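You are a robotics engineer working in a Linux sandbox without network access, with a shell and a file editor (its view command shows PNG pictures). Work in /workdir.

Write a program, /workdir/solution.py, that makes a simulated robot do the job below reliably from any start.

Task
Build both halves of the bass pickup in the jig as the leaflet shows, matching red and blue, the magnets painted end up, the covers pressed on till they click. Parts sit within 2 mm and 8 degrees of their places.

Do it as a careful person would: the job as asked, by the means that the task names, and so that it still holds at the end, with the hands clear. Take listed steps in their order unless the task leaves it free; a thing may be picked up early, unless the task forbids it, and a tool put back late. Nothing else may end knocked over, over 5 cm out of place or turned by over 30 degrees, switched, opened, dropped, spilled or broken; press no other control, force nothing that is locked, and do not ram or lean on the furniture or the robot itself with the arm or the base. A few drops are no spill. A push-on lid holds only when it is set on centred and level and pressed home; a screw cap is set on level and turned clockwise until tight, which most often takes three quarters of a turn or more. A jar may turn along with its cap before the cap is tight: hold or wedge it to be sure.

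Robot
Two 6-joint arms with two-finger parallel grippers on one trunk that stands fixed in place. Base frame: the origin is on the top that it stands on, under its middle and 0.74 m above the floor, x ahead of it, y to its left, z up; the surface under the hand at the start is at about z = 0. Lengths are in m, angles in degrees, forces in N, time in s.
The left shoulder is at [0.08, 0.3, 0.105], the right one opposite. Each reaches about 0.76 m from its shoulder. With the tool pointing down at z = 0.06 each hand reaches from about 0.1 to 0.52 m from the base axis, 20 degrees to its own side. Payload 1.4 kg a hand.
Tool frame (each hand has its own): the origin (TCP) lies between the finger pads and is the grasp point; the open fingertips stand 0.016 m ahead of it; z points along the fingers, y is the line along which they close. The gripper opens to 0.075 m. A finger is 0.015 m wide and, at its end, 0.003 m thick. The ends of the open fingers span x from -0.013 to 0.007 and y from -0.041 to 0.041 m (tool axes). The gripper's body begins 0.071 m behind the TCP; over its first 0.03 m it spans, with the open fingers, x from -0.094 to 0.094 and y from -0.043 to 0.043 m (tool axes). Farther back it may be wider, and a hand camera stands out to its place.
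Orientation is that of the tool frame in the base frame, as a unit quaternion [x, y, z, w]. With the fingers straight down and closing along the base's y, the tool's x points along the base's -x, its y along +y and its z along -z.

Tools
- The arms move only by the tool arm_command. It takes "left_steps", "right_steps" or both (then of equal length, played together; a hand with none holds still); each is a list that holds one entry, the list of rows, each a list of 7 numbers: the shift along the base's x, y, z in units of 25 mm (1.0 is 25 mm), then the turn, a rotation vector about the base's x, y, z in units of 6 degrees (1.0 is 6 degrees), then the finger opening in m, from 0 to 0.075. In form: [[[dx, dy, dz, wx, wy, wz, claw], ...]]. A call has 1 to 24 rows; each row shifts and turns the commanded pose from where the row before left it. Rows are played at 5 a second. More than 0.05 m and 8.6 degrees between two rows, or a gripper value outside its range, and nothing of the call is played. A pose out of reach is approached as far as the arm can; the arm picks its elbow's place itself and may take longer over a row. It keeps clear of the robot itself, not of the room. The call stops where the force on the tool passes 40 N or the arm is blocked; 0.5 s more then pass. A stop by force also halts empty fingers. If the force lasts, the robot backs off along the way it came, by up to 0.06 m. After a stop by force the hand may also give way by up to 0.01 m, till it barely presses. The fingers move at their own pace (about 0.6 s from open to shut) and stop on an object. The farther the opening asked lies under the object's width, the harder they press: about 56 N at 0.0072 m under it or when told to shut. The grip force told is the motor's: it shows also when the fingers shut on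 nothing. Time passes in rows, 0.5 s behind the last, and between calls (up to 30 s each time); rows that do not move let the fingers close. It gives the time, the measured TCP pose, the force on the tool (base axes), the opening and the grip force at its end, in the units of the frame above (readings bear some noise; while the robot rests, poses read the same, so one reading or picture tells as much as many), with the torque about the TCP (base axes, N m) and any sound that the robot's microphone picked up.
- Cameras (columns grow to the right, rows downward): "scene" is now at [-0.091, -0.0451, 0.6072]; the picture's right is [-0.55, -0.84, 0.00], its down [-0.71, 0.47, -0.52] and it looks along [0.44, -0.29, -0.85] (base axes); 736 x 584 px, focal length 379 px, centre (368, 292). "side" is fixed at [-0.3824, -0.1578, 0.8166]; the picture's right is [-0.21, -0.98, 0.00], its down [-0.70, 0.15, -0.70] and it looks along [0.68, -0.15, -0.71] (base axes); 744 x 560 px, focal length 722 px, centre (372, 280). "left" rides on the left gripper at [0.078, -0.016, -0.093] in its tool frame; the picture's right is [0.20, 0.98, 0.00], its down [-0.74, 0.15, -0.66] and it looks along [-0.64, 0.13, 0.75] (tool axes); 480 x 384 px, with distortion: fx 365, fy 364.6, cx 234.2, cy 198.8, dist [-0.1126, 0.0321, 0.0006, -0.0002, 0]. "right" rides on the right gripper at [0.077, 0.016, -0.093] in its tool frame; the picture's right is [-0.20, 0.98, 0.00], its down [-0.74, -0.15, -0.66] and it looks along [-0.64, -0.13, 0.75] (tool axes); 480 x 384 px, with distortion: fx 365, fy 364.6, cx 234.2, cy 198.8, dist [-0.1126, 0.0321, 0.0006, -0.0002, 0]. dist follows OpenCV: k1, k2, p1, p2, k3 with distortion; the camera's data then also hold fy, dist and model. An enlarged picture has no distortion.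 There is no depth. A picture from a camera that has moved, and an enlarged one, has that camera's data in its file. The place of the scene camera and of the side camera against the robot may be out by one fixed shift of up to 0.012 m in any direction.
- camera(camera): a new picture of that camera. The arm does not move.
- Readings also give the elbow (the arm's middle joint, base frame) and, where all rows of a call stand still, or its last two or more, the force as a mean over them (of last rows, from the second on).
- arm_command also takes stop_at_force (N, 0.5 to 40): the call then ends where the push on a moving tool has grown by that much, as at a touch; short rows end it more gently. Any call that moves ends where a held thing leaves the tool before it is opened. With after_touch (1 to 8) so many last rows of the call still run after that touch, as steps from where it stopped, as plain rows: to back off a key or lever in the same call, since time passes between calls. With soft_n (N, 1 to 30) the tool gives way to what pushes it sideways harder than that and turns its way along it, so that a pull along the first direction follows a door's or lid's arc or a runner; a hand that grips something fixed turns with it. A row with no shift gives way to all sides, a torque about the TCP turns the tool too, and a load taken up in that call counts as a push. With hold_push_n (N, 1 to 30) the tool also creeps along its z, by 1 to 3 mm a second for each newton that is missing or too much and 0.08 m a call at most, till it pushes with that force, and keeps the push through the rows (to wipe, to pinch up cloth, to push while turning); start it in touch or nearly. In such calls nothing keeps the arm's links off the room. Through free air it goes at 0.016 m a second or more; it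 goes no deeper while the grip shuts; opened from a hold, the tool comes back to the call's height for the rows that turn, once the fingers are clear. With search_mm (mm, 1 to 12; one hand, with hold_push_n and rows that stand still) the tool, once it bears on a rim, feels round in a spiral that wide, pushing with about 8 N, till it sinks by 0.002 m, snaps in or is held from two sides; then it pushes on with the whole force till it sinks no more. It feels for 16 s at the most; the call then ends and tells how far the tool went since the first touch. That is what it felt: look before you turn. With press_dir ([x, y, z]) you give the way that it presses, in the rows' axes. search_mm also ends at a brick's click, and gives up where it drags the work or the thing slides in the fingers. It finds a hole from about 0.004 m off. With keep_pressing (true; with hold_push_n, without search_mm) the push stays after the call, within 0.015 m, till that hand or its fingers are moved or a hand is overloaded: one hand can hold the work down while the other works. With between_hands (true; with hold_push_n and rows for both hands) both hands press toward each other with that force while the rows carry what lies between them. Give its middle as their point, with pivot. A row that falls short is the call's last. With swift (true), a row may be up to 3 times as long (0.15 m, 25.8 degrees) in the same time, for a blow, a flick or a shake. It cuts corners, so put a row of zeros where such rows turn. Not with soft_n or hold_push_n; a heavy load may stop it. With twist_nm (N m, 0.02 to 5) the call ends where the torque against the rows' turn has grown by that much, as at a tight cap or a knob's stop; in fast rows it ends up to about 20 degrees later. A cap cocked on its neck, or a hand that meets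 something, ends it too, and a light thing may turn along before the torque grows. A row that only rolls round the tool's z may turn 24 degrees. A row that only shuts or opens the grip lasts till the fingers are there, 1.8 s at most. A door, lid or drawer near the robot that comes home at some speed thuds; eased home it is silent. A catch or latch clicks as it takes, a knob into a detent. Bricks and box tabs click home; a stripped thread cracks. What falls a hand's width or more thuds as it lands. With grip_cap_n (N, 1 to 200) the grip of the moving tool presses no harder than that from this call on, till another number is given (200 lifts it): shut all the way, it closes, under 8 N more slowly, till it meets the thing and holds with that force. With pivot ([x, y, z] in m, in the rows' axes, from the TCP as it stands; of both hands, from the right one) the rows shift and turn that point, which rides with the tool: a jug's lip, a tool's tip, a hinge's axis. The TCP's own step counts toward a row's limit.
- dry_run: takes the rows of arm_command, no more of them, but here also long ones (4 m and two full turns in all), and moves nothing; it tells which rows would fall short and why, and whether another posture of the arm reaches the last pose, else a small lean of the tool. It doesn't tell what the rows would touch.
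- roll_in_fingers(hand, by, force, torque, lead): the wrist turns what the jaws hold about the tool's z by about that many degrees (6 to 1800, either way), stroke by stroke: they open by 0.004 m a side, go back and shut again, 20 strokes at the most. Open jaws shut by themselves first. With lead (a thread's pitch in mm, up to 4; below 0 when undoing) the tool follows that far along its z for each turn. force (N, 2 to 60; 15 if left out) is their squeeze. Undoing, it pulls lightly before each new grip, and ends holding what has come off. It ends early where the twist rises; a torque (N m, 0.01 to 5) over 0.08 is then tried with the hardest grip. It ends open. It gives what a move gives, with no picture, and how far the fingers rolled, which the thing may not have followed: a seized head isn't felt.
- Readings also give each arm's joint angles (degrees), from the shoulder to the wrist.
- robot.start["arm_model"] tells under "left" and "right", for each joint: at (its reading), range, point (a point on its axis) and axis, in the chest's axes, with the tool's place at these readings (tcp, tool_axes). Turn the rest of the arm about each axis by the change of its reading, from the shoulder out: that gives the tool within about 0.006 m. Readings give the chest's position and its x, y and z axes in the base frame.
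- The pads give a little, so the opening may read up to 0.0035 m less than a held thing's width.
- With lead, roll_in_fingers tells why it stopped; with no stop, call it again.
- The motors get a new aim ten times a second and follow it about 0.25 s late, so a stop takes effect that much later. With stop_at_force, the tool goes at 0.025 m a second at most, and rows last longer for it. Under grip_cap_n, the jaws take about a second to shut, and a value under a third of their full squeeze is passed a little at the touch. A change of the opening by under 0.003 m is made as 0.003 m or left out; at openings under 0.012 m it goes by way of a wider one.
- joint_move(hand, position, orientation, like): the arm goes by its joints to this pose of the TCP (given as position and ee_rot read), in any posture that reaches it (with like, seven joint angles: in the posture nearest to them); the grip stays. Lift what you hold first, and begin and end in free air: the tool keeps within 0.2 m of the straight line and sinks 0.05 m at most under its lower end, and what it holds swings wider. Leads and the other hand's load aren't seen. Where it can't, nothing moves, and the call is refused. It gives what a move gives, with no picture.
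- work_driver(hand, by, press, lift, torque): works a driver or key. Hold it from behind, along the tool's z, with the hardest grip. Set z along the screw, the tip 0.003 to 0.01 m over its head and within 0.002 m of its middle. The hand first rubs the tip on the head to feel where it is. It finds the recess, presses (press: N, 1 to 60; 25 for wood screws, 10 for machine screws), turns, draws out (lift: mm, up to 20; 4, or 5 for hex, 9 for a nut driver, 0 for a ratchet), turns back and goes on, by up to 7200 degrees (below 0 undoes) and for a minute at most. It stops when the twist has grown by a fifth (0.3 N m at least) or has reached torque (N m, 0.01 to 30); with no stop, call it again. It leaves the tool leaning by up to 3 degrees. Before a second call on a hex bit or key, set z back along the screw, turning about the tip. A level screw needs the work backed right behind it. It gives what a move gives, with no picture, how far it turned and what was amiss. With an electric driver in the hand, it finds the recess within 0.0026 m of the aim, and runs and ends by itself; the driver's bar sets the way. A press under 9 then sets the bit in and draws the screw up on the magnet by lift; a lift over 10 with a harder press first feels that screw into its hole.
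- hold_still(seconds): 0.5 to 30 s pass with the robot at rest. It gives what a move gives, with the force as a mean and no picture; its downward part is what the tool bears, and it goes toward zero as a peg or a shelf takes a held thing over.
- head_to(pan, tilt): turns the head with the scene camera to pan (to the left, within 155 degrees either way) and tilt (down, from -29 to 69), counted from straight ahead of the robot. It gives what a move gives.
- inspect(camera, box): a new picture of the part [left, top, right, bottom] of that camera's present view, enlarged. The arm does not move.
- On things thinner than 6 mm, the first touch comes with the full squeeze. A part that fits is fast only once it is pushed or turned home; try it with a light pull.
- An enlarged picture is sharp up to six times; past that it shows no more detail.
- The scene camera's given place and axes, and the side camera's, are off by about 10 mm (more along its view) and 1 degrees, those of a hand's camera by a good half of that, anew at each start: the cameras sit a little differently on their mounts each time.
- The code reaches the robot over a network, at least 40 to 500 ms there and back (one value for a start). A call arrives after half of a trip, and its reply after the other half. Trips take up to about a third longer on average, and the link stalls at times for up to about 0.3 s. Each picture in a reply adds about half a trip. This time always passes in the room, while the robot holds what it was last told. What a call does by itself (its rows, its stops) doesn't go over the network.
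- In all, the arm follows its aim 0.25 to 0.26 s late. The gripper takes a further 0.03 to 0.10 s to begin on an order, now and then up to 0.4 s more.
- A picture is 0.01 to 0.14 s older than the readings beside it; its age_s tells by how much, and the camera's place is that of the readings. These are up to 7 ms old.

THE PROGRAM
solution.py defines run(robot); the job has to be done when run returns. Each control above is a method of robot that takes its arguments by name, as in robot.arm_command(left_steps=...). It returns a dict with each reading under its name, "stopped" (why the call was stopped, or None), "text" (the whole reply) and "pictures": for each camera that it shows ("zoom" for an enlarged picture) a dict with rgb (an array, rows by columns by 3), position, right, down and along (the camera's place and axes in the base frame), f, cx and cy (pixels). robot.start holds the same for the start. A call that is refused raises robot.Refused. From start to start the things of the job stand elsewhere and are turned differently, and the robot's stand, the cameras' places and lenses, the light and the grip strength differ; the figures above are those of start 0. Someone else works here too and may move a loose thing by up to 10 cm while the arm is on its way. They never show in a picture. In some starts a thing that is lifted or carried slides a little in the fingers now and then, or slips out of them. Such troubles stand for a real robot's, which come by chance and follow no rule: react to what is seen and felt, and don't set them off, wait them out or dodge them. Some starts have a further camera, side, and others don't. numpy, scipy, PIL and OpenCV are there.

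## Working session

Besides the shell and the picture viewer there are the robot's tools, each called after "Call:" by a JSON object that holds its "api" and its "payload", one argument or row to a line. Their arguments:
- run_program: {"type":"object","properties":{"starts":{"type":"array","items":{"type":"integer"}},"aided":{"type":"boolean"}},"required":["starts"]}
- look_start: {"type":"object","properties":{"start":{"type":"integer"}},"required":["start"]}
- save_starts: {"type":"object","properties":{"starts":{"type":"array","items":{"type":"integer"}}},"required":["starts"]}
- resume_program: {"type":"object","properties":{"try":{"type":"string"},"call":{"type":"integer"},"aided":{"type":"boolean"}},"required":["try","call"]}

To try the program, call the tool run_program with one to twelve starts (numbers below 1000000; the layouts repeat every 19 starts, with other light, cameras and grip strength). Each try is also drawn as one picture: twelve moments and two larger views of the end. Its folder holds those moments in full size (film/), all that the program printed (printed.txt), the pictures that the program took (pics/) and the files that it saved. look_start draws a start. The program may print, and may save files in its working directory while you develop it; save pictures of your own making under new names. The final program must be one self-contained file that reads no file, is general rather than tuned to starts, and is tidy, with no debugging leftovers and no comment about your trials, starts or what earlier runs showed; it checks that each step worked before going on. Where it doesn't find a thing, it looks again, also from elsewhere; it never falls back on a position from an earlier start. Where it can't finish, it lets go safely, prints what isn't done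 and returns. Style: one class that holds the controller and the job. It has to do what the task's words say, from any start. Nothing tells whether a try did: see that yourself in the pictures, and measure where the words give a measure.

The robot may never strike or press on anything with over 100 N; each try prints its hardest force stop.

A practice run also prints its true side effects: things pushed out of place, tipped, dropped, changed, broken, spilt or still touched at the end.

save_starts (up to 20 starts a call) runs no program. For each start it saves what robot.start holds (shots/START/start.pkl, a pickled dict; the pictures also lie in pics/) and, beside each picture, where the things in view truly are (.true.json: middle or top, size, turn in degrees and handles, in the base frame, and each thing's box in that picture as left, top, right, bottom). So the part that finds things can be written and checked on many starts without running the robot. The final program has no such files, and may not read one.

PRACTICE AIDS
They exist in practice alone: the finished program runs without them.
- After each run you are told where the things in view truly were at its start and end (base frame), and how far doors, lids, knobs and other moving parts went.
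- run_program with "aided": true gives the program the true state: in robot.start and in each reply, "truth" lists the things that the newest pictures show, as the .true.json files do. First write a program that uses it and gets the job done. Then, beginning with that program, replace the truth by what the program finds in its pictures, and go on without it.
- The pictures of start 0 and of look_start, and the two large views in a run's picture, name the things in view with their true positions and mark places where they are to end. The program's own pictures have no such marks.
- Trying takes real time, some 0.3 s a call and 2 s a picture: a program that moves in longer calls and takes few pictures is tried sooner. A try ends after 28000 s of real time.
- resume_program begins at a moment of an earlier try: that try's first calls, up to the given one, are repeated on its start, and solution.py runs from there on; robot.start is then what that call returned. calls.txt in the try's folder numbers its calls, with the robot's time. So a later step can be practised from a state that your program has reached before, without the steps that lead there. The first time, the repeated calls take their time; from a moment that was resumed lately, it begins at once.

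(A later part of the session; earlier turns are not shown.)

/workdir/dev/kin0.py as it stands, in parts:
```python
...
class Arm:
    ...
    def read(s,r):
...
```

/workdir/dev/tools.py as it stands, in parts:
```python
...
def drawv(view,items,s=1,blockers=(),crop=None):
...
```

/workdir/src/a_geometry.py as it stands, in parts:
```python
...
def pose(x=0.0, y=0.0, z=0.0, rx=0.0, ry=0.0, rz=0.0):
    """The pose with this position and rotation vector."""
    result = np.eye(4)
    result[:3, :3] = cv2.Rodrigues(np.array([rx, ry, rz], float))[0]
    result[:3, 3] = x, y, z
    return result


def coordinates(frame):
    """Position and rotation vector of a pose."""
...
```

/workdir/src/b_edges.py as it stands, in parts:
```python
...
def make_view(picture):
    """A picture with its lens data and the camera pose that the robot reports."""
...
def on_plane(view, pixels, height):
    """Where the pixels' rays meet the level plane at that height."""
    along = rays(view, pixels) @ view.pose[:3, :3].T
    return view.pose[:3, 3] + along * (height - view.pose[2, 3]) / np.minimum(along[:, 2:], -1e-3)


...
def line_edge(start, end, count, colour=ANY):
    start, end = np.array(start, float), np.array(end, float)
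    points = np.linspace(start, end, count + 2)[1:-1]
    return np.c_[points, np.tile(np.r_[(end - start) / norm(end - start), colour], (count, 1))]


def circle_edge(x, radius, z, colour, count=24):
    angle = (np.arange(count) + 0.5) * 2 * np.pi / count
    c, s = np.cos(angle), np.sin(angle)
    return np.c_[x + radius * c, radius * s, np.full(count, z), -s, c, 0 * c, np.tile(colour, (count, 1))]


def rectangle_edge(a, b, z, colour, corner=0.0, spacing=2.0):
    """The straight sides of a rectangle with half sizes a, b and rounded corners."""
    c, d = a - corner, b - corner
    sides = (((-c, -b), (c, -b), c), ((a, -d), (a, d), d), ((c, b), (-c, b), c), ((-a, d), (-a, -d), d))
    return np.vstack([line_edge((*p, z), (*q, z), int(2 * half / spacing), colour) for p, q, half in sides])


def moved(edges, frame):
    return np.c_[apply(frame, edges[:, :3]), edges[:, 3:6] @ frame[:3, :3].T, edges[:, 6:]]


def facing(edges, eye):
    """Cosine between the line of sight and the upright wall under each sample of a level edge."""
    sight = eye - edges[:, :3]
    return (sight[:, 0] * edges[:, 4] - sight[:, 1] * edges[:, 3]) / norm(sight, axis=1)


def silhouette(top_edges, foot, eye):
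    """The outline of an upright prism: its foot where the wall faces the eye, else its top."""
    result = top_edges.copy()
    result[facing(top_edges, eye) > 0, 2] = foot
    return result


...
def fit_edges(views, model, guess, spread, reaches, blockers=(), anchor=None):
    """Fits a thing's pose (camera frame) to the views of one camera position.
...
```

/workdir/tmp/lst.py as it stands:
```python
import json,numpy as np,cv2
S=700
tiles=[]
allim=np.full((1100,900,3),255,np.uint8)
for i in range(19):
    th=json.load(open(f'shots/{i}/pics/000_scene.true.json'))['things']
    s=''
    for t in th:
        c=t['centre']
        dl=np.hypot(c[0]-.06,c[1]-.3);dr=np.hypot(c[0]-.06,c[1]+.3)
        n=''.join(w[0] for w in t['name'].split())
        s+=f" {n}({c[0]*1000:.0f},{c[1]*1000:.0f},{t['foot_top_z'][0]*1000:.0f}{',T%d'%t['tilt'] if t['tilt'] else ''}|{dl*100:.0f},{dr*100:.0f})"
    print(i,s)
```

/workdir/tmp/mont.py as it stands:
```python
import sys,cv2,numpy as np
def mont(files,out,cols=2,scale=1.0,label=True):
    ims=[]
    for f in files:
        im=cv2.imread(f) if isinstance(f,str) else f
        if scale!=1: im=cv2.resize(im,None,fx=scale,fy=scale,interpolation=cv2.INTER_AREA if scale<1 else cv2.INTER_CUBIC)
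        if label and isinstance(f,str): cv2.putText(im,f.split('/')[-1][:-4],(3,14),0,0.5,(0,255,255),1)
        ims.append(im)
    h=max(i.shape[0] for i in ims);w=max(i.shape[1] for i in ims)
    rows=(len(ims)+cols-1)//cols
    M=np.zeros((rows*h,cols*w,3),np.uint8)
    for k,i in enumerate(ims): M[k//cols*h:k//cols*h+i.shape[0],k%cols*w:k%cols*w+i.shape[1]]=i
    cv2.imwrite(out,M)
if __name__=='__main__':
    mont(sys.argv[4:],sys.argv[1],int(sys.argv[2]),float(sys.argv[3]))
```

View /workdir/start0/pics/000_scene.png

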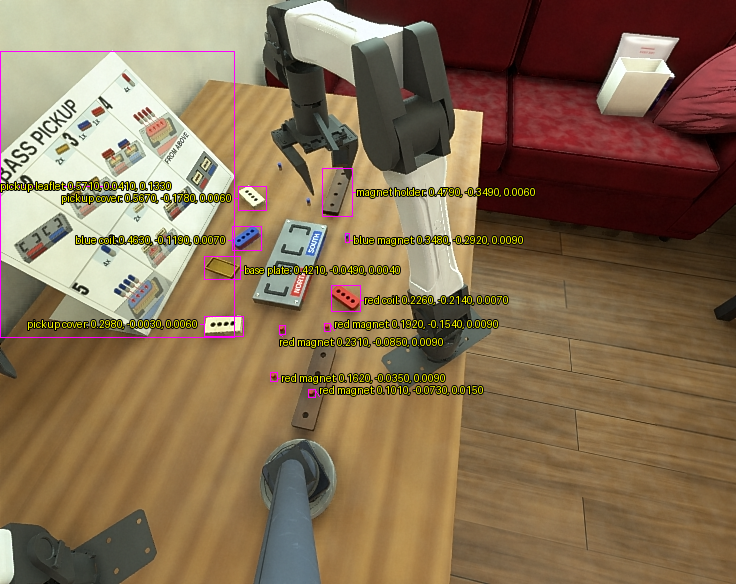

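View /workdir/tmp/m0.png

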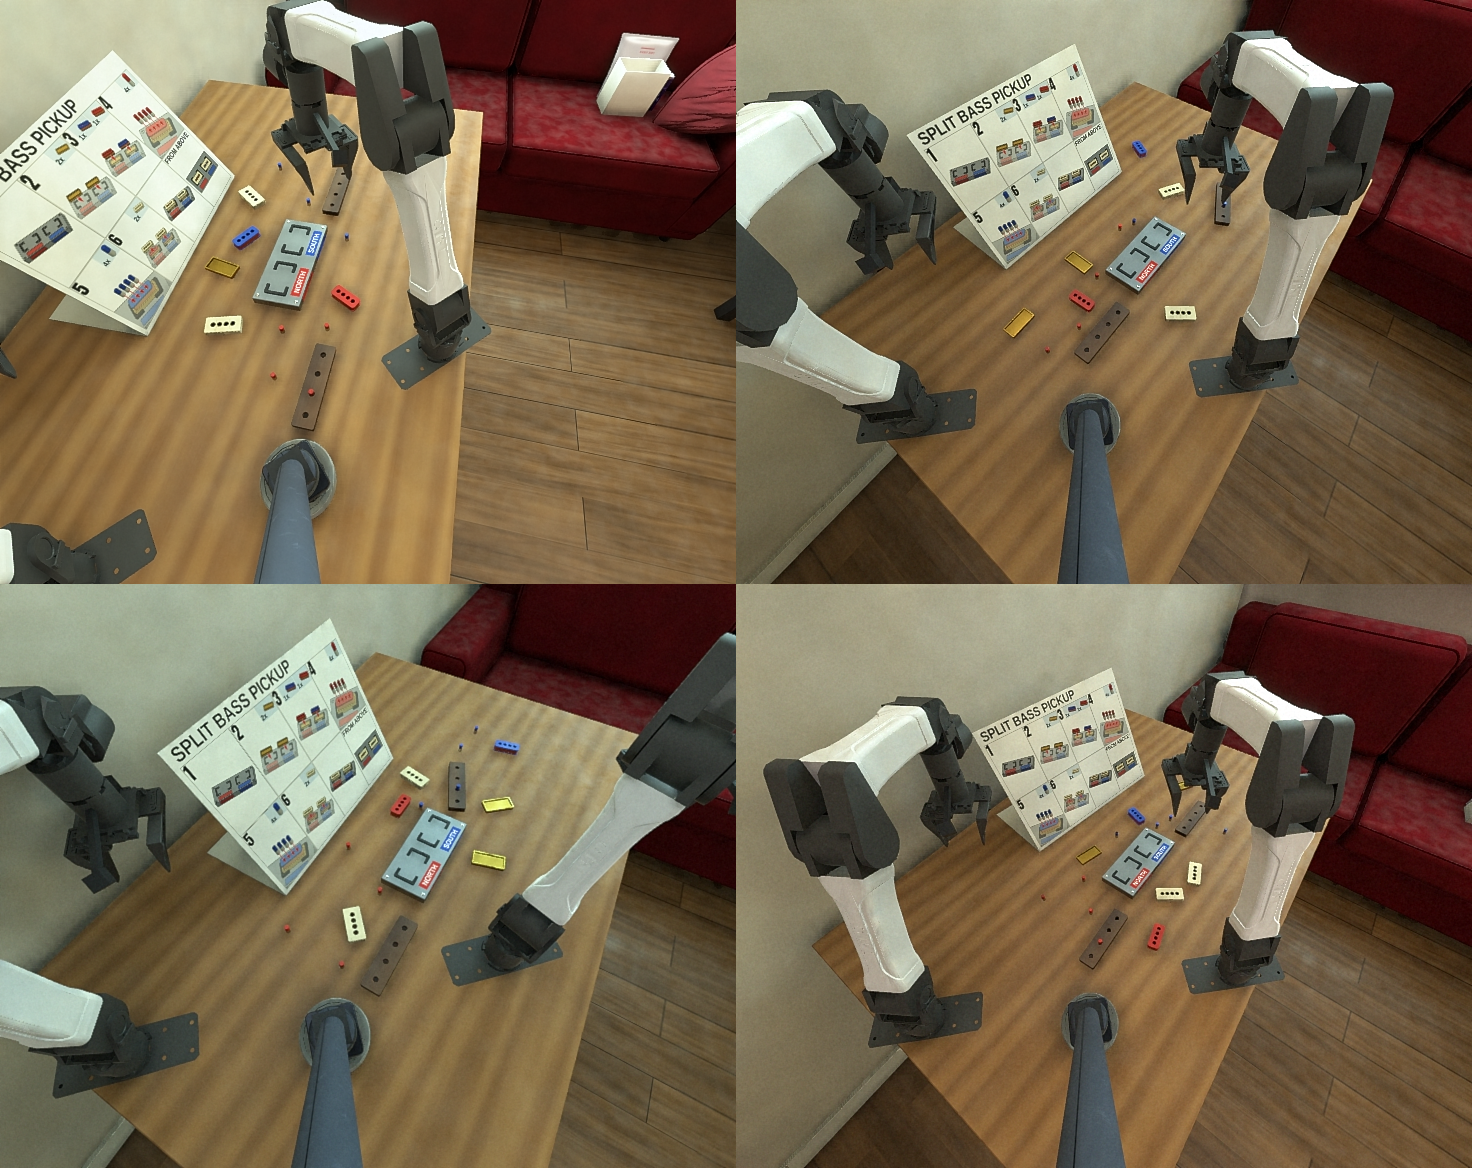

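```bash
cd /workdir && python tmp/lst.py; cat shots/0/pics/000_scene.true.json | head -60; python - <<'E'
import pickle
st=pickle.load(open('shots/0/start.pkl','rb'))
print(st.keys()); print(st['arm_model'])
E
```

```text
0  bp(421,-49,0|50,44) rc(226,-214,0|54,19) rm(162,-35,0|35,28) rm(101,-73,6|38,23) rm(192,-154,0|47,20) rm(231,-85,0|42,27) bp(436,-515,0|90,43) bc(463,-119,0|58,44) bm(481,-275,0|71,42) bm(348,-292,0|66,29) bm(621,-275,0|80,56) bm(564,-418,0|88,52) pc(298,-3,0|39,38) pc(567,-178,0|70,52) mh(479,-349,0|77,42) pl(571,41,0|57,61)
1  bp(217,123,0|24,45) rc(249,-9,0|36,35) rm(149,67,0|25,38) rm(190,2,0|33,33) rm(306,-48,0|43,35) rm(437,-120,0|56,42) bp(351,-12,0|43,41) bc(723,-222,0|84,67) bm(451,-157,0|60,42) bm(471,-390,6|80,42) bm(503,-401,6|83,45) bm(601,-345,0|84,54) pc(194,-209,0|53,16) pc(546,-274,0|75,49) mh(487,-396,0|82,44) pl(565,63,0|56,62)
2  bp(236,-354,0|68,18) rc(410,-230,0|64,36) rm(105,-32,0|34,27) rm(191,45,0|29,37) rm(221,-130,0|46,23) rm(335,-98,0|48,34) bp(363,-434,0|79,33) bc(523,-532,0|95,52) bm(397,-271,0|66,34) bm(421,-363,6|75,37) bm(547,-423,0|87,50) bm(597,-485,0|95,57) pc(171,-69,0|39,26) pc(483,-286,0|72,42) pl(477,-42,0|54,49) mh(436,-369,0|77,38)
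3  bp(396,-47,0|48,42) rc(151,-162,0|47,17) rm(283,73,0|32,43) rm(154,-40,6|35,28) rm(231,-31,0|37,32) rm(321,-25,0|42,38) bp(616,-362,0|86,56) bc(510,-195,0|67,46) bm(447,-129,0|58,42) bm(463,-243,0|68,41) bm(415,-419,0|80,37) bm(485,-287,0|72,43) pc(249,-219,0|55,21) pc(296,-295,0|64,24) mh(479,-349,0|77,42) pl(629,-33,0|66,63)
4  bp(626,249,0|57,79) rc(521,173,0|48,66) rm(342,339,0|28,70) rm(396,236,6|34,63) rm(373,212,6|33,60) rm(179,285,0|12,60) bp(399,62,0|41,50) bc(142,144,0|18,45) bm(110,86,0|22,39) bm(232,-89,6|43,27) bm(199,-99,6|42,24) bm(-56,57,0|27,38) pc(331,-34,0|43,38) pc(236,249,0|18,58) mh(385,224,0|33,62) mh(216,-94,0|42,26)
5  bp(307,-11,0|40,38) rc(273,243,0|22,58) rm(431,386,0|38,78) rm(509,249,0|45,71) rm(463,221,0|41,66) rm(255,59,0|31,41) bp(214,176,0|20,50) bc(102,114,0|19,42) bm(260,19,0|34,38) bm(162,-50,6|36,27) bm(146,-80,6|39,24) pc(433,116,0|42,56) pc(240,-129,0|47,25) mh(450,320,0|39,73) mh(154,-65,0|38,25) pl(556,-11,0|59,57)
6  bp(485,-165,0|63,45) rc(431,-58,0|52,44) rm(178,23,0|30,34) rm(347,-32,0|44,39) rm(157,-109,6|42,21) rm(273,-5,0|37,36) bp(560,-404,0|86,51) bc(449,-298,0|71,39) bm(300,-244,0|59,25) bm(316,-374,6|72,27) bm(486,-368,0|79,43) bm(463,-498,0|89,45) pc(383,-6,0|44,44) pc(584,-260,0|77,53) mh(328,-385,0|74,28) mh(141,-105,0|41,21)
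7  bp(235,176,0|21,51) rc(379,-5,0|44,43) rm(94,94,0|21,40) rm(146,-28,6|34,29) rm(175,-46,6|36,28) rm(417,-61,0|51,43) bp(478,-95,0|58,47) bc(248,-260,0|59,19) bm(384,-273,0|66,33) bm(434,-354,6|75,38) bm(627,-335,0|85,57) bm(610,-402,0|89,56) pc(220,-189,0|51,19) pc(562,-190,0|70,51) mh(443,-368,0|77,39) pl(559,79,0|55,63)
8  bp(419,53,0|44,50) rc(519,161,0|48,65) rm(444,469,0|42,86) rm(336,464,0|32,81) rm(474,197,0|43,65) rm(286,286,0|23,63) bp(211,19,0|32,35) bc(-43,102,0|22,41) bm(244,138,0|25,48) bm(155,232,6|12,54) bm(125,-41,0|35,27) pc(590,232,0|53,75) pc(319,57,0|36,44) mh(450,391,0|40,79) mh(146,218,0|12,53) pl(623,27,0|63,65)
9  bp(343,91,0|35,48) rc(474,229,0|42,67) rm(499,319,0|44,76) rm(566,345,0|51,82) rm(429,373,6|38,77) rm(257,387,0|22,71) bp(236,59,0|30,40) bc(437,138,0|41,58) bm(230,239,0|18,57) bm(239,53,3|31,40) bm(108,188,6|12,49) bm(50,85,0|22,39) pc(293,486,0|30,82) pc(263,-13,0|37,35) mh(441,385,0|39,78) pl(554,29,0|56,59)
10  bp(409,-72,0|51,42) rc(348,-16,0|43,40) rm(75,-79,0|38,22) rm(317,83,0|34,46) rm(212,-35,6|37,31) rm(425,-4,0|48,47) bp(518,-311,0|76,46) bc(497,-179,0|65,45) bm(417,-284,0|68,36) bm(517,-300,3|75,46) bm(525,-221,0|70,47) pc(229,-165,0|49,22) pc(465,-130,0|59,44) mh(479,-349,0|77,42) pl(580,15,0|59,61) mh(195,-31,0|36,30)
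11  bp(189,101,0|24,42) rc(161,-294,0|60,10) rm(234,26,0|32,37) rm(206,18,0|32,35) rm(228,-38,0|38,31) rm(425,-12,0|48,46) bp(456,-138,0|59,43) bc(469,-45,0|54,48) bm(497,-88,0|58,49) bm(475,-277,0|71,42) bm(533,-332,0|79,47) bm(610,-343,0|85,55) pc(288,-10,0|38,37) pc(385,-59,0|48,40) mh(479,-349,0|77,42) mh(175,-45,0|36,28)
12  bp(532,334,0|47,79) rc(550,195,0|50,70) rm(491,450,0|46,87) rm(338,390,6|29,74) rm(417,275,0|36,68) rm(477,185,0|43,64) bp(63,125,0|18,43) bc(39,-132,0|43,17) bm(342,58,0|37,46) bm(201,12,6|32,34) bm(85,-22,0|32,28) bm(96,41,0|26,34) pc(394,14,0|44,46) pc(295,-38,0|41,35) mh(326,378,0|28,73) mh(185,9,0|32,33)
13  bp(257,151,0|25,49) rc(12,-119,0|42,19) rm(-19,95,0|22,40) rm(180,238,0|14,55) rm(134,-93,0|40,22) rm(101,-107,0|41,20) bp(606,-301,0|81,55) bc(422,-52,0|50,44) bm(232,-217,0|54,19) bm(352,-284,6|65,29) bm(485,-228,0|68,43) bm(483,-347,0|77,43) pc(345,-18,0|43,40) pc(440,-154,0|59,41) mh(367,-292,0|67,31) pl(568,18,0|58,60)
14  bp(71,87,0|21,39) rc(68,-157,0|46,14) rm(132,-50,0|36,26) rm(211,-50,0|38,29) rm(109,-98,6|40,21) rm(161,-11,0|33,31) bp(182,-223,0|54,14) bc(400,-318,0|71,34) bm(339,-85,0|48,35) bm(295,-398,6|74,25) bm(309,-429,6|77,28) bm(451,-289,0|71,39) pc(264,50,0|32,41) pc(394,-128,0|54,38) mh(302,-413,0|75,27) pl(531,12,0|55,56)
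15  bp(430,-2,0|48,48) rc(116,55,0|25,36) rm(339,431,0|31,78) rm(315,345,0|26,69) rm(171,275,0|11,59) rm(422,94,0|42,54) bp(366,-229,0|61,31) bc(116,-130,0|43,18) bm(358,29,0|40,44) bm(164,-90,0|40,23) bm(249,-177,6|51,23) bm(175,-126,0|44,21) pc(330,231,0|28,60) pc(424,-81,0|53,42) mh(242,295,0|18,62) mh(250,-160,0|50,24)
16  bp(316,138,0|30,51) rc(250,-301,0|63,19) rm(173,21,0|30,34) rm(154,-42,6|35,27) rm(258,-50,0|40,32) rm(364,-80,0|49,38) bp(735,-313,0|91,68) bc(517,-258,0|72,46) bm(568,-213,0|72,52) bm(662,-219,0|79,61) pc(426,-34,0|50,45) pc(338,-367,0|72,29) mh(476,-396,0|81,43) mh(165,-55,0|37,27) pl(601,18,0|61,63)
17  bp(543,326,0|48,79) rc(379,390,0|33,76) rm(568,271,0|51,76) rm(505,124,0|48,61) rm(419,130,0|40,56) bp(164,-89,0|40,24) bc(82,80,0|22,38) bm(221,55,0|29,39) bm(164,190,6|15,50) bm(142,164,6|16,47) bm(40,-102,0|40,20) pc(497,182,0|45,65) pc(370,12,0|42,44) mh(450,320,0|39,73) pl(509,-94,0|60,49) mh(153,177,0|15,49)
18  bp(194,-205,0|52,16) rc(346,-264,0|63,29) rm(103,7,0|30,31) rm(194,13,6|32,34) rm(222,-6,6|35,34) rm(272,-72,0|43,31) bp(523,-166,0|66,48) bc(616,-261,0|79,56) bm(446,-226,0|65,39) bm(446,-404,6|80,40) bm(720,-285,0|88,66) bm(601,-306,0|81,54) pc(455,-104,0|57,44) pc(357,-13,0|43,41) mh(462,-411,0|82,42) mh(208,4,0|33,34)
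{"time_s": 0.0, "things": [{"name": "base plate", "centre": [0.421, -0.049, 0.004], "size": [0.062, 0.03, 0.008], "yaw": 35.0, "tilt": 0, "foot_top_z": [0.0, 0.008], "box": [204, 256, 240, 279]}, {"name": "red coil", "centre": [0.226, -0.214, 0.007], "size": [0.056, 0.024, 0.014], "yaw": -162.0, "tilt": 0, "foot_top_z": [0.0, 0.014], "box": [331, 285, 360, 311]}, {"name": "red magnet", "centre": [0.162, -0.035, 0.009], "size": [0.008, 0.008, 0.019], "yaw": 161.0, "tilt": 0, "foot_top_z": [0.0, 0.019], "box": [270, 372, 277, 381]}, {"name": "red magnet", "centre": [0.101, -0.073, 0.015], "size": [0.008, 0.008, 0.019], "yaw": -45.0, "tilt": 0, "foot_top_z": [0.006, 0.025], "box": [308, 389, 315, 397]}, {"name": "red magnet", "centre": [0.192, -0.154, 0.009], "size": [0.008, 0.008, 0.019], "yaw": -77.0, "tilt": 0, "foot_top_z": [0.0, 0.019], "box": [324, 323, 330, 331]}, {"name": "red magnet", "centre": [0.231, -0.085, 0.009], "size": [0.008, 0.008, 0.019], "yaw": 158.0, "tilt": 0, "foot_top_z": [0.0, 0.019], "box": [279, 325, 285, 334]}, {"name": "base plate", "centre": [0.436, -0.515, 0.004], "size": [0.062, 0.03, 0.008], "yaw": 118.0, "tilt": 0, "foot_top_z": [0.0, 0.008]}, {"name": "blue coil", "centre": [0.463, -0.119, 0.007], "size": [0.056, 0.024, 0.014], "yaw": -75.0, "tilt": 0, "foot_top_z": [0.0, 0.014], "box": [232, 226, 261, 250]}, {"name": "blue magnet", "centre": [0.481, -0.275, 0.009], "size": [0.008, 0.008, 0.019], "yaw": -99.0, "tilt": 0, "foot_top_z": [0.0, 0.019]}, {"name": "blue magnet", "centre": [0.348, -0.292, 0.009], "size": [0.008, 0.008, 0.019], "yaw": -130.0, "tilt": 0, "foot_top_z": [0.0, 0.019], "box": [345, 233, 349, 242]}, {"name": "blue magnet", "centre": [0.621, -0.275, 0.009], "size": [0.008, 0.008, 0.019], "yaw": 18.0, "tilt": 0, "foot_top_z":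 [0.0, 0.019]}, {"name": "blue magnet", "centre": [0.564, -0.418, 0.009], "size": [0.008, 0.008, 0.019], "yaw": -43.0, "tilt": 0, "foot_top_z": [0.0, 0.019]}, {"name": "pickup cover", "centre": [0.298, -0.003, 0.006], "size": [0.062, 0.03, 0.012], "yaw": -119.0, "tilt": 0, "foot_top_z": [0.0, 0.012], "box": [204, 316, 243, 336]}, {"name": "pickup cover", "centre": [0.567, -0.178, 0.006], "size": [0.062, 0.03, 0.012], "yaw": 9.0, "tilt": 0, "foot_top_z": [0.0, 0.012], "box": [238, 186, 266, 210]}, {"name": "magnet holder", "centre": [0.479, -0.349, 0.006], "size": [0.14, 0.036, 0.012], "yaw": -45.0, "tilt": 0, "foot_top_z": [0.0, 0.012], "box": [322, 168, 352, 216]}, {"name": "pickup leaflet", "centre": [0.571, 0.041, 0.133], "size": [0.42, 0.193, 0.265], "yaw": -44.0, "tilt": 0, "foot_top_z": [0.0, 0.265], "box": [0, 51, 234, 337]}]}dict_keys(['stopped', 'text', 't', 'left_position', 'left_ee_rot', 'left_contact_force', 'left_ft_torque', 'left_finger_gap', 'left_gripper_force', 'left_joint angles', 'left_elbow', 'right_position', 'right_ee_rot', 'right_contact_force', 'right_ft_torque', 'right_finger_gap', 'right_gripper_force', 'right_joint angles', 'right_elbow', 'chest position', 'chest axes', 'head pan, tilt', 'pictures', 'arm_model'])
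{'left': {'at': [0.69, 4.11, 0.0, 98.94, 76.58, 88.89, 1.27], 'range': [[-148.0, 173.0], [-88.0, 118.0], [0.0, 0.0], [2.0, 175.0], [-88.0, 88.0], [2.0, 178.0], [-118.0, 118.0]], 'point': [[0.06, 0.3, -0.0409], [0.08, 0.2997, 0.0], [0.08, 0.2997, 0.0], [0.0989, 0.2995, 0.2634], [0.3511, 0.2965, 0.2665], [0.3911, 0.296, 0.1927], [0.3518, 0.2958, 0.1572]], 'axis': [[0.0, 0.0, -1.0], [0.012, 0.9999, 0.0], [0.0, 0.0, 0.0], [0.012, 0.9999, 0.0], [0.012, 0.9999, 0.0], [0.9999, -0.012, 0.0064], [-0.0061, 0.0195, 0.9998]], 'slides': [False, False, False, False, False, False, False], 'tcp': [0.3086, 0.2928, 0.026], 'tool_axes': [[-0.9999, -0.0101, -0.006], [-0.01, 0.9998, -0.0195], [0.0061, -0.0195, -0.9998]]}, 'right': {'at': [0.59, 25.58, 0.0, 73.71, 81.13, 89.01, 1.06], 'range': [[-148.0, 173.0], [-88.0, 118.0], [0.0, 0.0], [2.0, 175.0], [-88.0, 88.0], [2.0, 178.0], [-118.0, 118.0]], 'point': [[0.06, -0.3, -0.0409], [0.08, -0.2998, 0.0], [0.08, -0.2998, 0.0], [0.194, -0.2986, 0.2382], [0.4454, -0.296, 0.2578], [0.4844, -0.2956, 0.1835], [0.4446, -0.2954, 0.1485]], 'axis': [[0.0, 0.0, 1.0], [-0.0103, 0.9999, 0.0], [0.0, 0.0, 0.0], [-0.0103, 0.9999, 0.0], [-0.0103, 0.9999, 0.0], [-0.9999, -0.0103, 0.0074], [-0.0076, 0.0172, -0.9998]], 'slides': [False, False, False, False, False, False, False], 'tcp': [0.3996, -0.2928, 0.0179], 'tool_axes': [[-0.9999, 0.0083, 0.0077], [0.0084, 0.9998, 0.0171], [-0.0076, 0.0172, -0.9998]]}}
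```

```bash
cd /workdir && python tmp/mont.py tmp/a.png 4 0.6 shots/{4,5,6,7,8,9,10,11,12,13,14,15,16,17,18}/pics/000_scene.png && python - <<'E'
exec(open('/workdir/dev/tools.py').read())
S=pickle.load(open('runs/005_start15/shots.pkl','rb'))
print([s['tag'] for s in S]); print(S[0].keys())
S={s['tag']:s for s in S}
mont([S[t]['pic']['rgb'][:,:,::-1].copy() for t in ['f0','fz8','plate','platez','plate2z','coverz','coil','coilz','mag','magz'] if t in S],'tmp/b.png',4)
E
```

```text
['f75', 'f50', 'f30', 'f16', 'fz16', 'f8', 'fz8', 'f0', 'fz0', 'side', 'side2', 'jig0', 'jig1', 'jig2', 'jig3', 'jig4', 'side3', 'jig5', 'jig6', 'jig7', 'jig8', 'jig9', 'jig10', 'jig11', 'jig12', 'jig13', 'jig14', 'jig15', 'jig16', 'jig17', 'jig18', 'plate', 'platez', 'plate2', 'plate2z', 'mag', 'magz', 'cover', 'coverz', 'cover2', 'cover2z', 'coil', 'coilz']
dict_keys(['tag', 'pic', 'q', 'qc', 'gap'])
```

View /workdir/tmp/a.png

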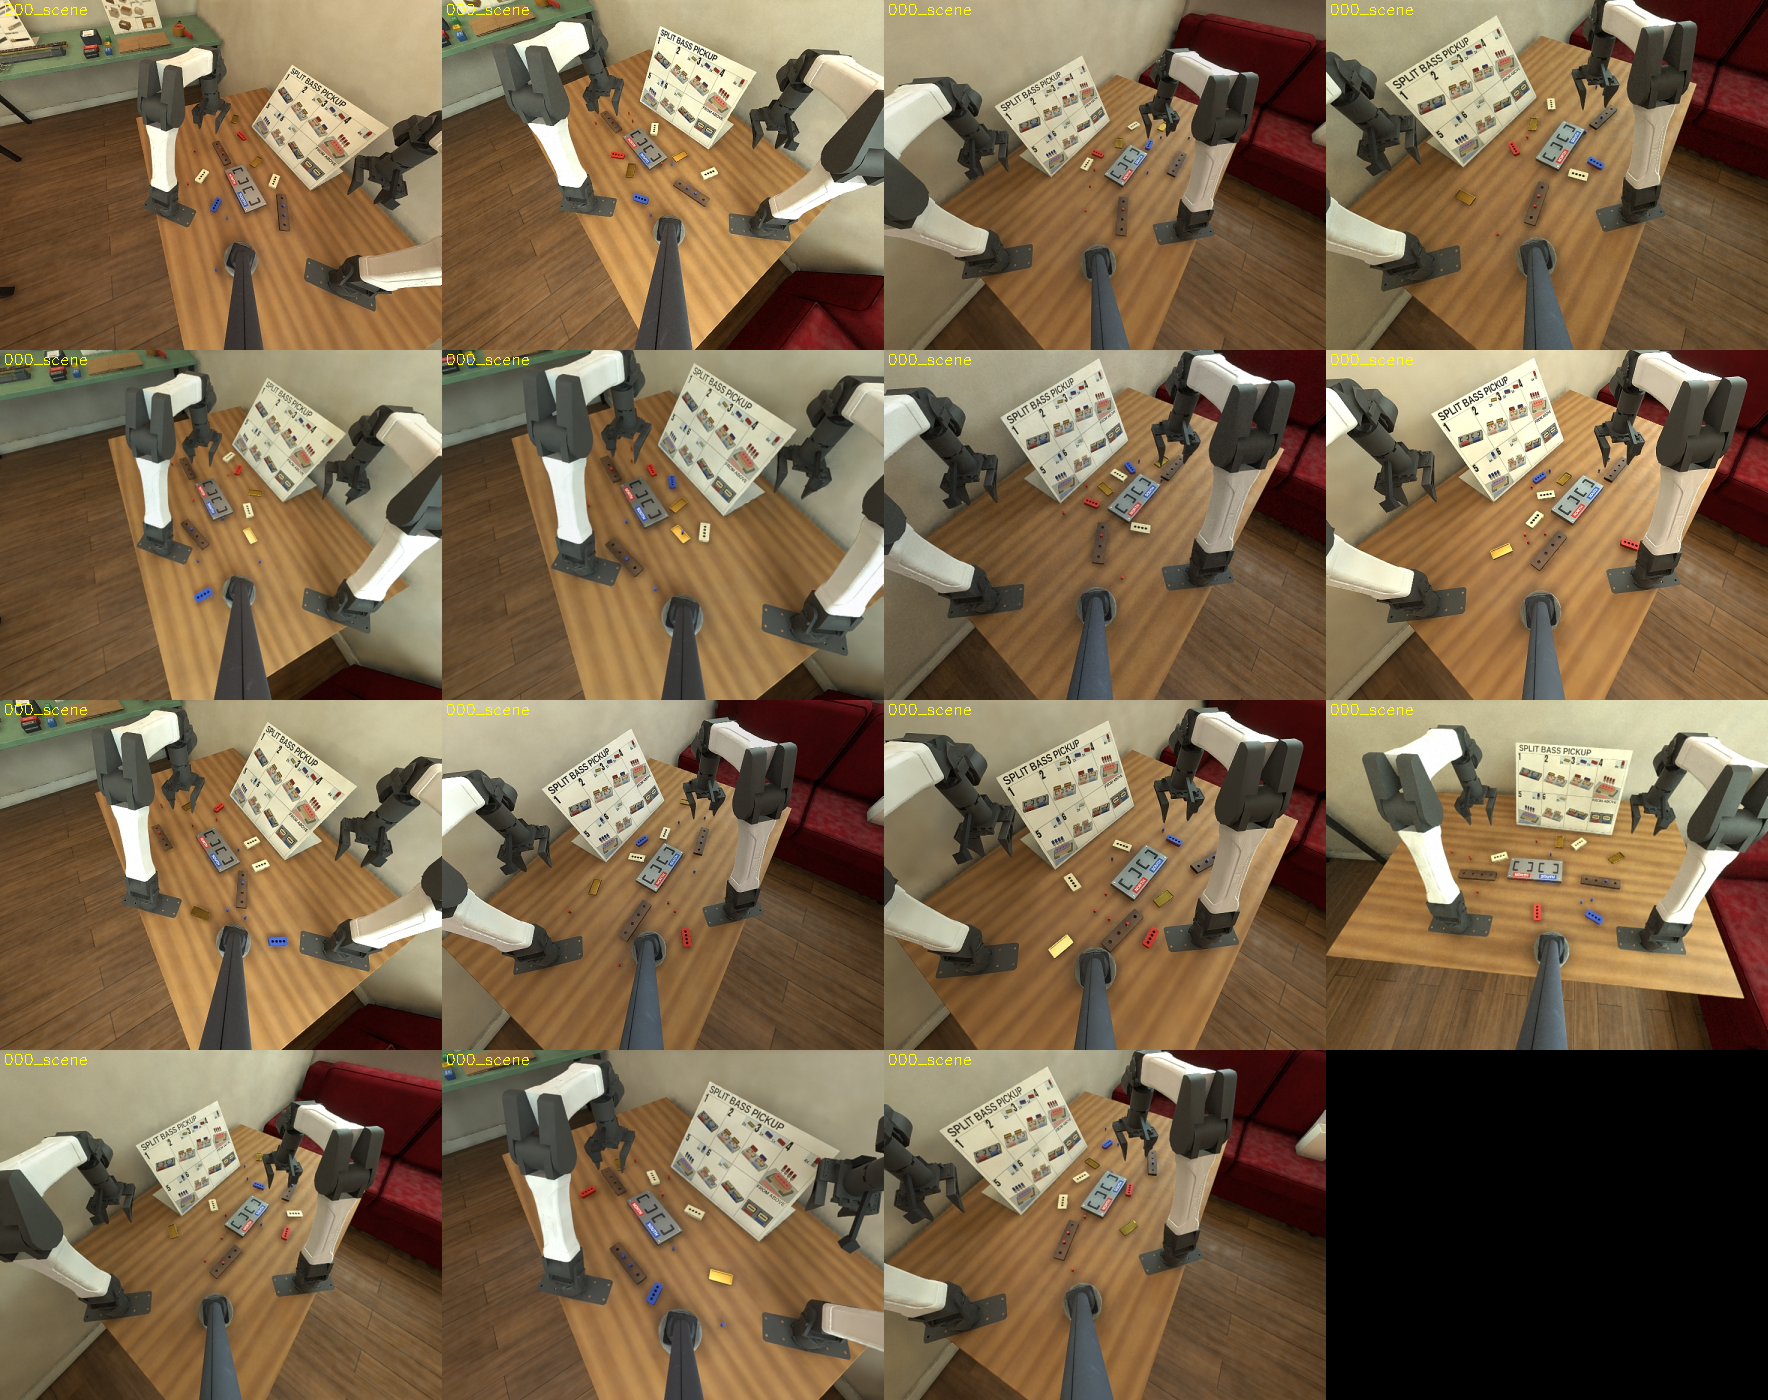

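View /workdir/tmp/b.png

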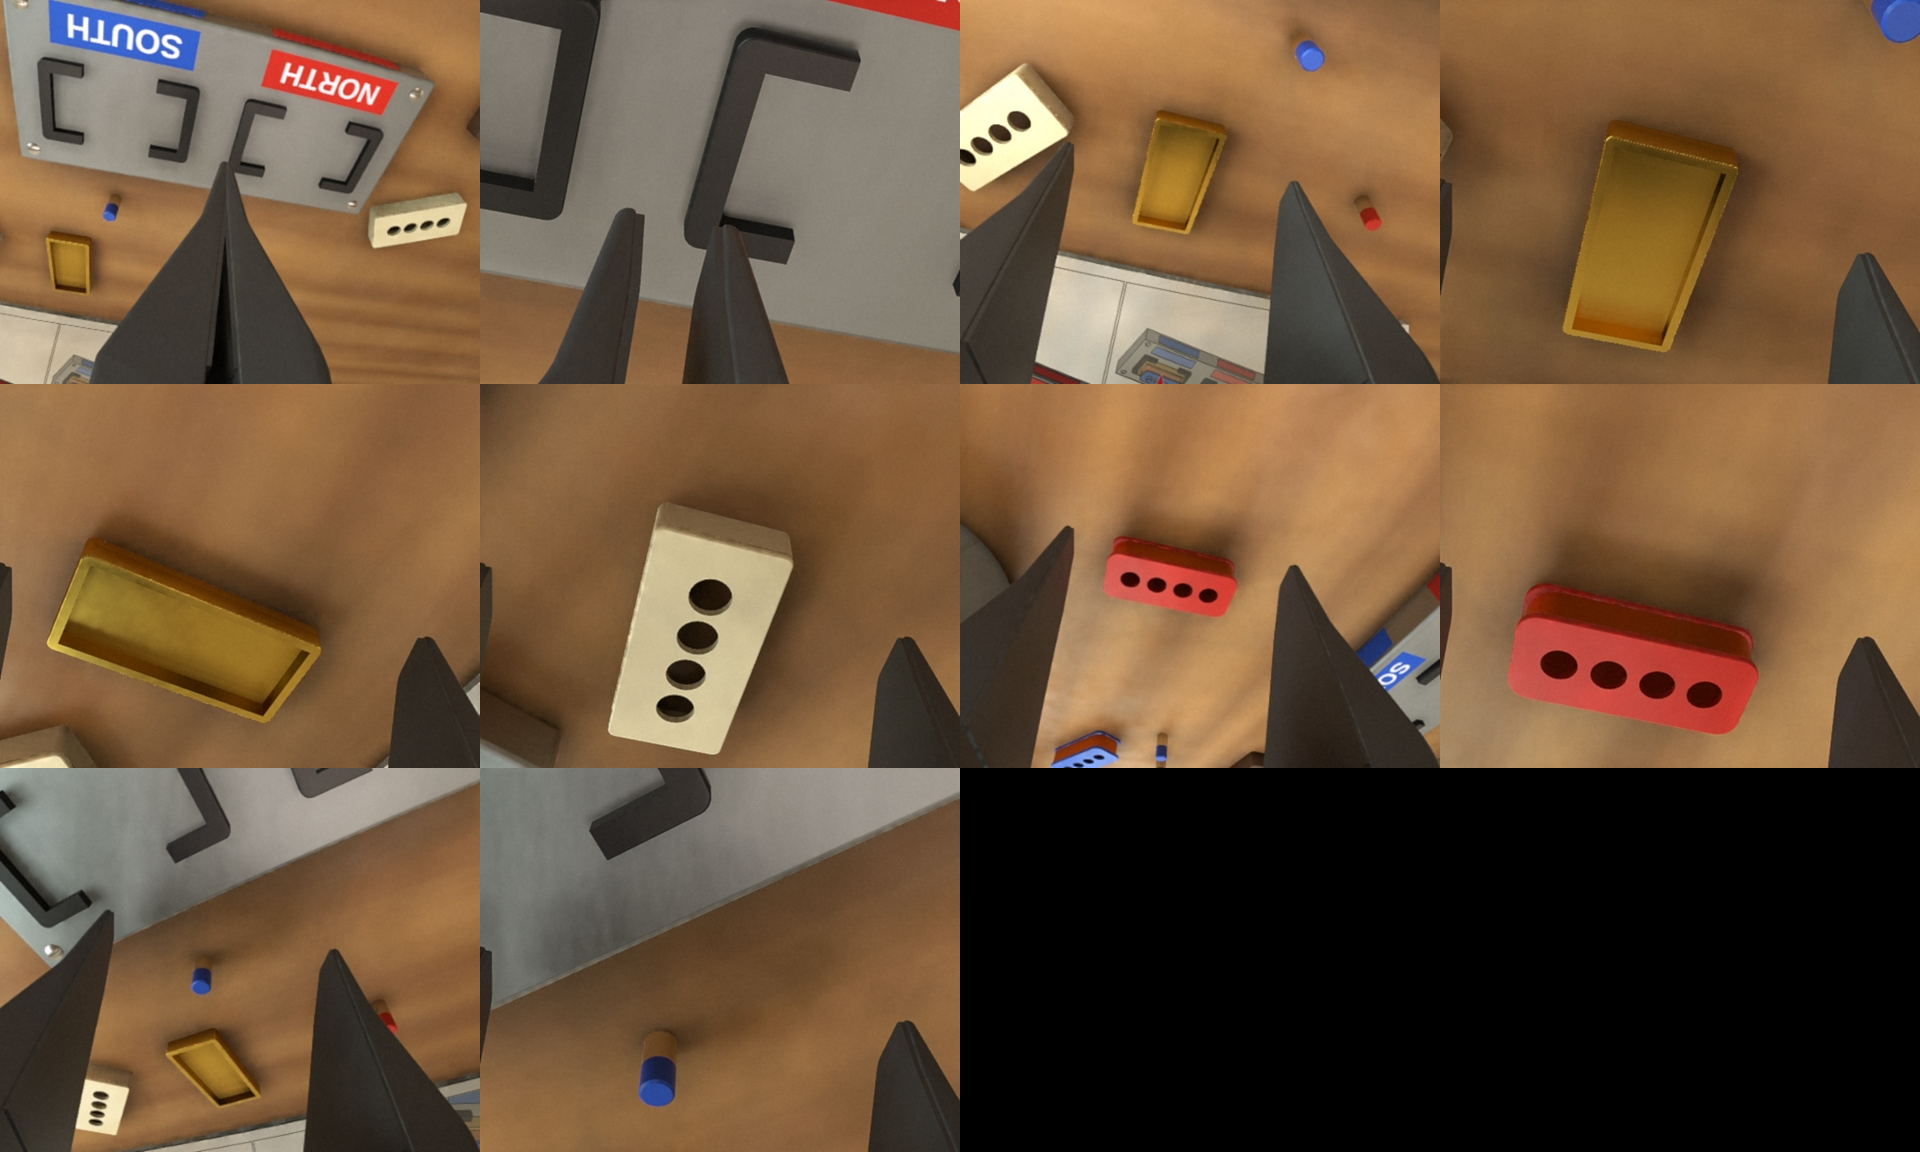

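```bash
cd /workdir && cat > src/c_models.py <<'E'


# ---------------------------------------------------------------- the things and the hand

SIZES = {"plate": (31, 15, 8), "coil": (28, 12, 14), "magnet": (4, 4, 19), "cover": (31, 15, 12),
         "holder": (70, 18, 12), "jig": (100, 45, 20)}      # half length, half width, height
JIG_TOP = SIZES["jig"][2]
NESTS = {"red": (-48, 6.1), "blue": (48, 6.1)}              # beside the label of that colour
HOLES = (-17.25, -5.75, 5.75, 17.25)
PAINT = {"red": REDDER, "blue": BLUER}
PAINT_FOOT = 9.5                                            # a magnet is bare below this height
BRACKET_HEIGHT = 3.8
PLATE_FLOOR = 3.0
FINGERTIP = 16.0


def jig_edges(eye, colour=None):
    a, b, wall, end = 31.4, 15.45, 5.6, 17
    c, d = a + wall, b + wall
    sides = (((end, -d), (c - 3, -d), 8), ((c, 3 - d), (c, d - 3), 16), ((c - 3, d), (end, d), 8),
             ((end, d), (end, b), 2), ((end, b), (a, b), 6), ((a, b), (a, -b), 14),
             ((a, -b), (end, -b), 6), ((end, -b), (end, -d), 2))
    bracket = np.vstack([line_edge((*p, 0), (*q, 0), count, DARK) for p, q, count in sides])
    brackets = np.vstack([moved(bracket, pose(*nest, JIG_TOP + BRACKET_HEIGHT, rz=turn))
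                          for nest in NESTS.values() for turn in (0, np.pi)])
    labels = [moved(rectangle_edge(31.95, 9, JIG_TOP, PAINT[name], spacing=3), pose(x, -31))
              for name, (x, _) in NESTS.items()]
    rim = rectangle_edge(99.2, 44.5, JIG_TOP, BLUER, spacing=6)
    return np.vstack([silhouette(brackets, JIG_TOP, eye), *labels, rim[facing(rim, eye) < -0.1]])


def plate_edges(eye, colour=None):
    rim, lip = rectangle_edge(31, 15, 8, ANY, 2), rectangle_edge(28.6, 12.55, 8, ANY, 1)
    return np.vstack([rim, moved(rim, pose(z=-8))[facing(rim, eye) > 0.15], lip[facing(lip, eye) < -0.15],
                      moved(lip, pose(z=PLATE_FLOOR - 8))[facing(lip, eye) < -0.3]])


def coil_edges(eye, colour):
    return np.vstack([silhouette(rectangle_edge(28, 12, 14, PAINT[colour], 5), 0, eye),
                      *(circle_edge(x, 4.25, 14, DARK) for x in HOLES)])


def cover_edges(eye, colour=None):
    return np.vstack([silhouette(rectangle_edge(31, 15, 11.7, ANY, 2), 0, eye),
                      *(circle_edge(x, 4.74, 12, DARK) for x in HOLES)])


def magnet_edges(eye, colour):
    radius, _, top = SIZES["magnet"]
    toward = pose(rz=np.arctan2(eye[1], eye[0]))
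    flanks = np.vstack([line_edge((0, radius, PAINT_FOOT), (0, radius, top - 0.4), 8, PAINT[colour]),
                        line_edge((0, -radius, top - 0.4), (0, -radius, PAINT_FOOT), 8, PAINT[colour])])
    ends = silhouette(circle_edge(0, radius, top - 0.4, PAINT[colour]), PAINT_FOOT, eye)
    return np.vstack([moved(flanks, toward), ends])


EDGES = {"jig": jig_edges, "plate": plate_edges, "coil": coil_edges, "cover": cover_edges, "magnet": magnet_edges}


def finger_edges(eye, gap):
    """The fingers' outline in the tool frame."""
    outer = (((9.74, 18.29, -45), (7.89, 5.02, -8), 20), ((7.89, 4.79, 0), (7, 2.99, 14), 12),
             ((7, 2.52, 14.54), (7, 0.52, 14.54), 2))
    inner = (((7, 0.52, 16), (-4, 0.52, 16), 8), ((-9.29, 0.52, 13), (-39.22, 0.52, -30), 20))
    edges = []
    for side in (1, -1):
        for *ends, count in outer + inner * bool(side * eye[1] < gap / 2 - 3):
            ends = [(x, side * (gap / 2 + y), z) for x, y, z in ends]
            edges.append(line_edge(*ends[::side], count, DARK))
    return np.vstack(edges)


def finger_bodies(gap):
    """The corners of each finger's tip and root in the tool frame."""
    sections = ((-5, 7, 3, FINGERTIP), (-24, 8, 5.5, -8), (-58, 10, 19, -45))   # back, front, thickness, z
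    return [np.array([(x, side * (gap / 2 + y), z) for back, front, thick, z in pair
                      for x in (back, front) for y in (0, thick)])
            for side in (1, -1) for pair in (sections[:2], sections[1:])]
E
cat > src/d_arm.py <<'E'


# ---------------------------------------------------------------- the arm's mechanics

JOINTS = [0, 1, 3, 4, 5, 6]                                         # the readings list one fixed joint too
DEAD_BAND = np.array([0.62, 1.4, 1.2, 1.0, 1.05, 1.0]) * DEG        # how far a joint trails its command
GEAR_GIVE = np.array([0.0, 0.05, 0.03, 0.18, 0.2, 0.08])            # link against motor, per lead of the command
BASE_PLAY = 0.2 * DEG
LEVER = np.array([1, 1, 1, 200, 200, 200])                          # weighs turns against shifts


def make_arm(start, name):
    """An arm's model and state. Its angles are the true ones: the motors' less their play, plus offset."""
    model, chest = start["arm_model"][name], np.round(start["chest position"], 3)
    axes = np.array(model["axis"])[JOINTS]
    angles = np.radians(model["at"])[JOINTS]
    tool = pose(*(model["tcp"] + chest) * 1000, *Rotation.from_matrix(np.transpose(model["tool_axes"])).as_rotvec())
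    return SimpleNamespace(
        name=name, axes=axes / norm(axes, axis=1, keepdims=True), tool=tool, zero=angles,
        points=(np.array(model["point"])[JOINTS] + chest) * 1000, limits=np.radians(model["range"])[JOINTS],
        mount=inv(tool) @ make_view(start["pictures"][name]).pose,
        angles=angles.copy(), command=angles.copy(), offset=np.zeros(6), sightings=[],
        lag={1: DEAD_BAND.copy(), -1: -DEAD_BAND}, opening=75.0, gap=75.0, load=None)


def links(arm, angles):
    """How each link has moved from the model's posture."""
    frames, frame = [], np.eye(4)
    for axis, point, angle in zip(arm.axes, arm.points, angles - arm.zero):
        turn = pose(0, 0, 0, *axis * angle)
        turn[:3, 3] = point - turn[:3, :3] @ point
        frame = frame @ turn
        frames.append(frame)
    return np.array(frames)


def tool_pose(arm, angles):
    return links(arm, angles)[-1] @ arm.tool


def jacobian(arm, frames, point):
    """The shift of a point on the hand, and the hand's turn, for each joint."""
    axes = np.einsum("nij,nj->ni", frames[:, :3, :3], arm.axes)
    pivots = np.einsum("nij,nj->ni", frames[:, :3, :3], arm.points) + frames[:, :3, 3]
    return np.vstack([np.cross(axes, point - pivots).T, axes.T])


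def solve(arm, goal, angles, margin=4 * DEG):
    """The joint angles near the given ones that put the tool at the goal, or None."""
    low, high = arm.limits[:, 0] + margin, arm.limits[:, 1] - margin
    low[2] = 22 * DEG + margin      # the elbow stays bent
    for _ in range(25):
        frames = links(arm, angles)
        tool = frames[-1] @ arm.tool
        miss = np.r_[goal[:3, 3] - tool[:3, 3], coordinates(goal @ inv(tool))[3:]] * LEVER
        if norm(miss) < 0.01:
            return angles
        slope = jacobian(arm, frames, tool[:3, 3]) * LEVER[:, None]
        step = np.linalg.solve(slope.T @ slope + np.eye(6), slope.T @ miss)
        angles, before = np.clip(angles + step * min(1, 0.6 / np.abs(step).max()), low, high), angles
        if np.abs(angles - before).max() < 0.02 * np.abs(step).max():
            break
    return None


def motor_angles(arm, reply):
    """The joint readings, sharpened with the finer reading of the tool's pose."""
    angles = np.radians(reply[arm.name + "_joint angles"])[JOINTS]
    frames = links(arm, angles)
    tool = frames[-1] @ arm.tool
    read = pose(*np.array(reply[arm.name + "_position"]) * 1000,
                *Rotation.from_quat(reply[arm.name + "_ee_rot"]).as_rotvec())
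    miss = np.r_[read[:3, 3] - tool[:3, 3], coordinates(read @ inv(tool))[3:]]
    weight = np.repeat([1 / 0.1, 1 / 8e-4], 3)
    slope = np.vstack([jacobian(arm, frames, tool[:3, 3]) * weight[:, None], np.eye(6) / 6e-4])
    return angles + np.linalg.lstsq(slope, np.r_[miss * weight, np.zeros(6)], rcond=None)[0]


def gear_play(lead):
    """How far the links trail the motors while the commands lead these by so much."""
    play = GEAR_GIVE * np.clip(lead, -2 * DEAD_BAND, 2 * DEAD_BAND)
    play[0] = BASE_PLAY * np.tanh(lead[0] / (0.15 * DEG))
    return play
E
cat > tmp/t.py <<'E'
exec(open('/workdir/dev/tools.py').read())
import time
S={s['tag']:s for s in pickle.load(open('runs/005_start15/shots.pkl','rb'))}
v=make_view(S['magz']['pic'])
p=on_plane(v,[(218,313)],14)[0];T=inv(v.pose)@pose(p[0],p[1],0)
f=fit_edges([v],lambda e:magnet_edges(e,'blue'),T,[9,9,9,.05,.05,1e-3],(2,1,.7,.5))
print(f.share,f.count,coordinates(v.pose@f.pose)*U,np.sqrt(np.diag(inv(f.information)))*U)
v.rgb=S['magz']['pic']['rgb']
a=drawv(v,[(f.pose,lambda e:magnet_edges(e,'blue'))],5,crop=(400,600))
cv2.imwrite('tmp/a.png',a)
st=pickle.load(open('shots/15/start.pkl','rb'));arm=make_arm(st,'left')
t=time.time()
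for i in range(50): q=solve(arm,pose(300,100,50,rz=.5)@pose(ry=np.pi),arm.angles)
print(q/DEG,(time.time()-t)/50);t=time.time()
for i in range(50): q=solve(arm,pose(800,100,50,rz=.5)@pose(ry=np.pi),arm.angles)
print(q,(time.time()-t)/50)
for t in json.load(open('shots/15/pics/000_scene.true.json'))['things']: print(t['name'],t['centre'],t['yaw'])
D=pickle.load(open('tmp/nudge.pkl','rb'));print(type(D),len(D))
E
python tmp/t.py
```

```text
0.0 0 [367.34  26.23   0.     0.    -0.    -0.  ] [9.   9.   9.   2.86 2.86 0.06]
[ 32.69  15.07 104.71  60.22  90.    61.34] 0.0008162879943847657
None 0.0012585639953613282
base plate [0.43, -0.002, 0.004] 179.0
red coil [0.116, 0.055, 0.007] -173.0
red magnet [0.339, 0.431, 0.009] 79.0
red magnet [0.315, 0.345, 0.009] 68.0
red magnet [0.171, 0.275, 0.009] 54.0
red magnet [0.422, 0.094, 0.009] -175.0
base plate [0.366, -0.229, 0.004] -54.0
blue coil [0.116, -0.13, 0.007] 60.0
blue magnet [0.358, 0.029, 0.009] 124.0
blue magnet [0.164, -0.09, 0.009] -49.0
blue magnet [0.249, -0.177, 0.015] -95.0
blue magnet [0.175, -0.126, 0.009] 157.0
pickup cover [0.33, 0.231, 0.006] -65.0
pickup cover [0.424, -0.081, 0.006] 135.0
magnet holder [0.242, 0.295, 0.006] -90.0
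magnet holder [0.25, -0.16, 0.006] -95.0
<class 'dict'> 2
```

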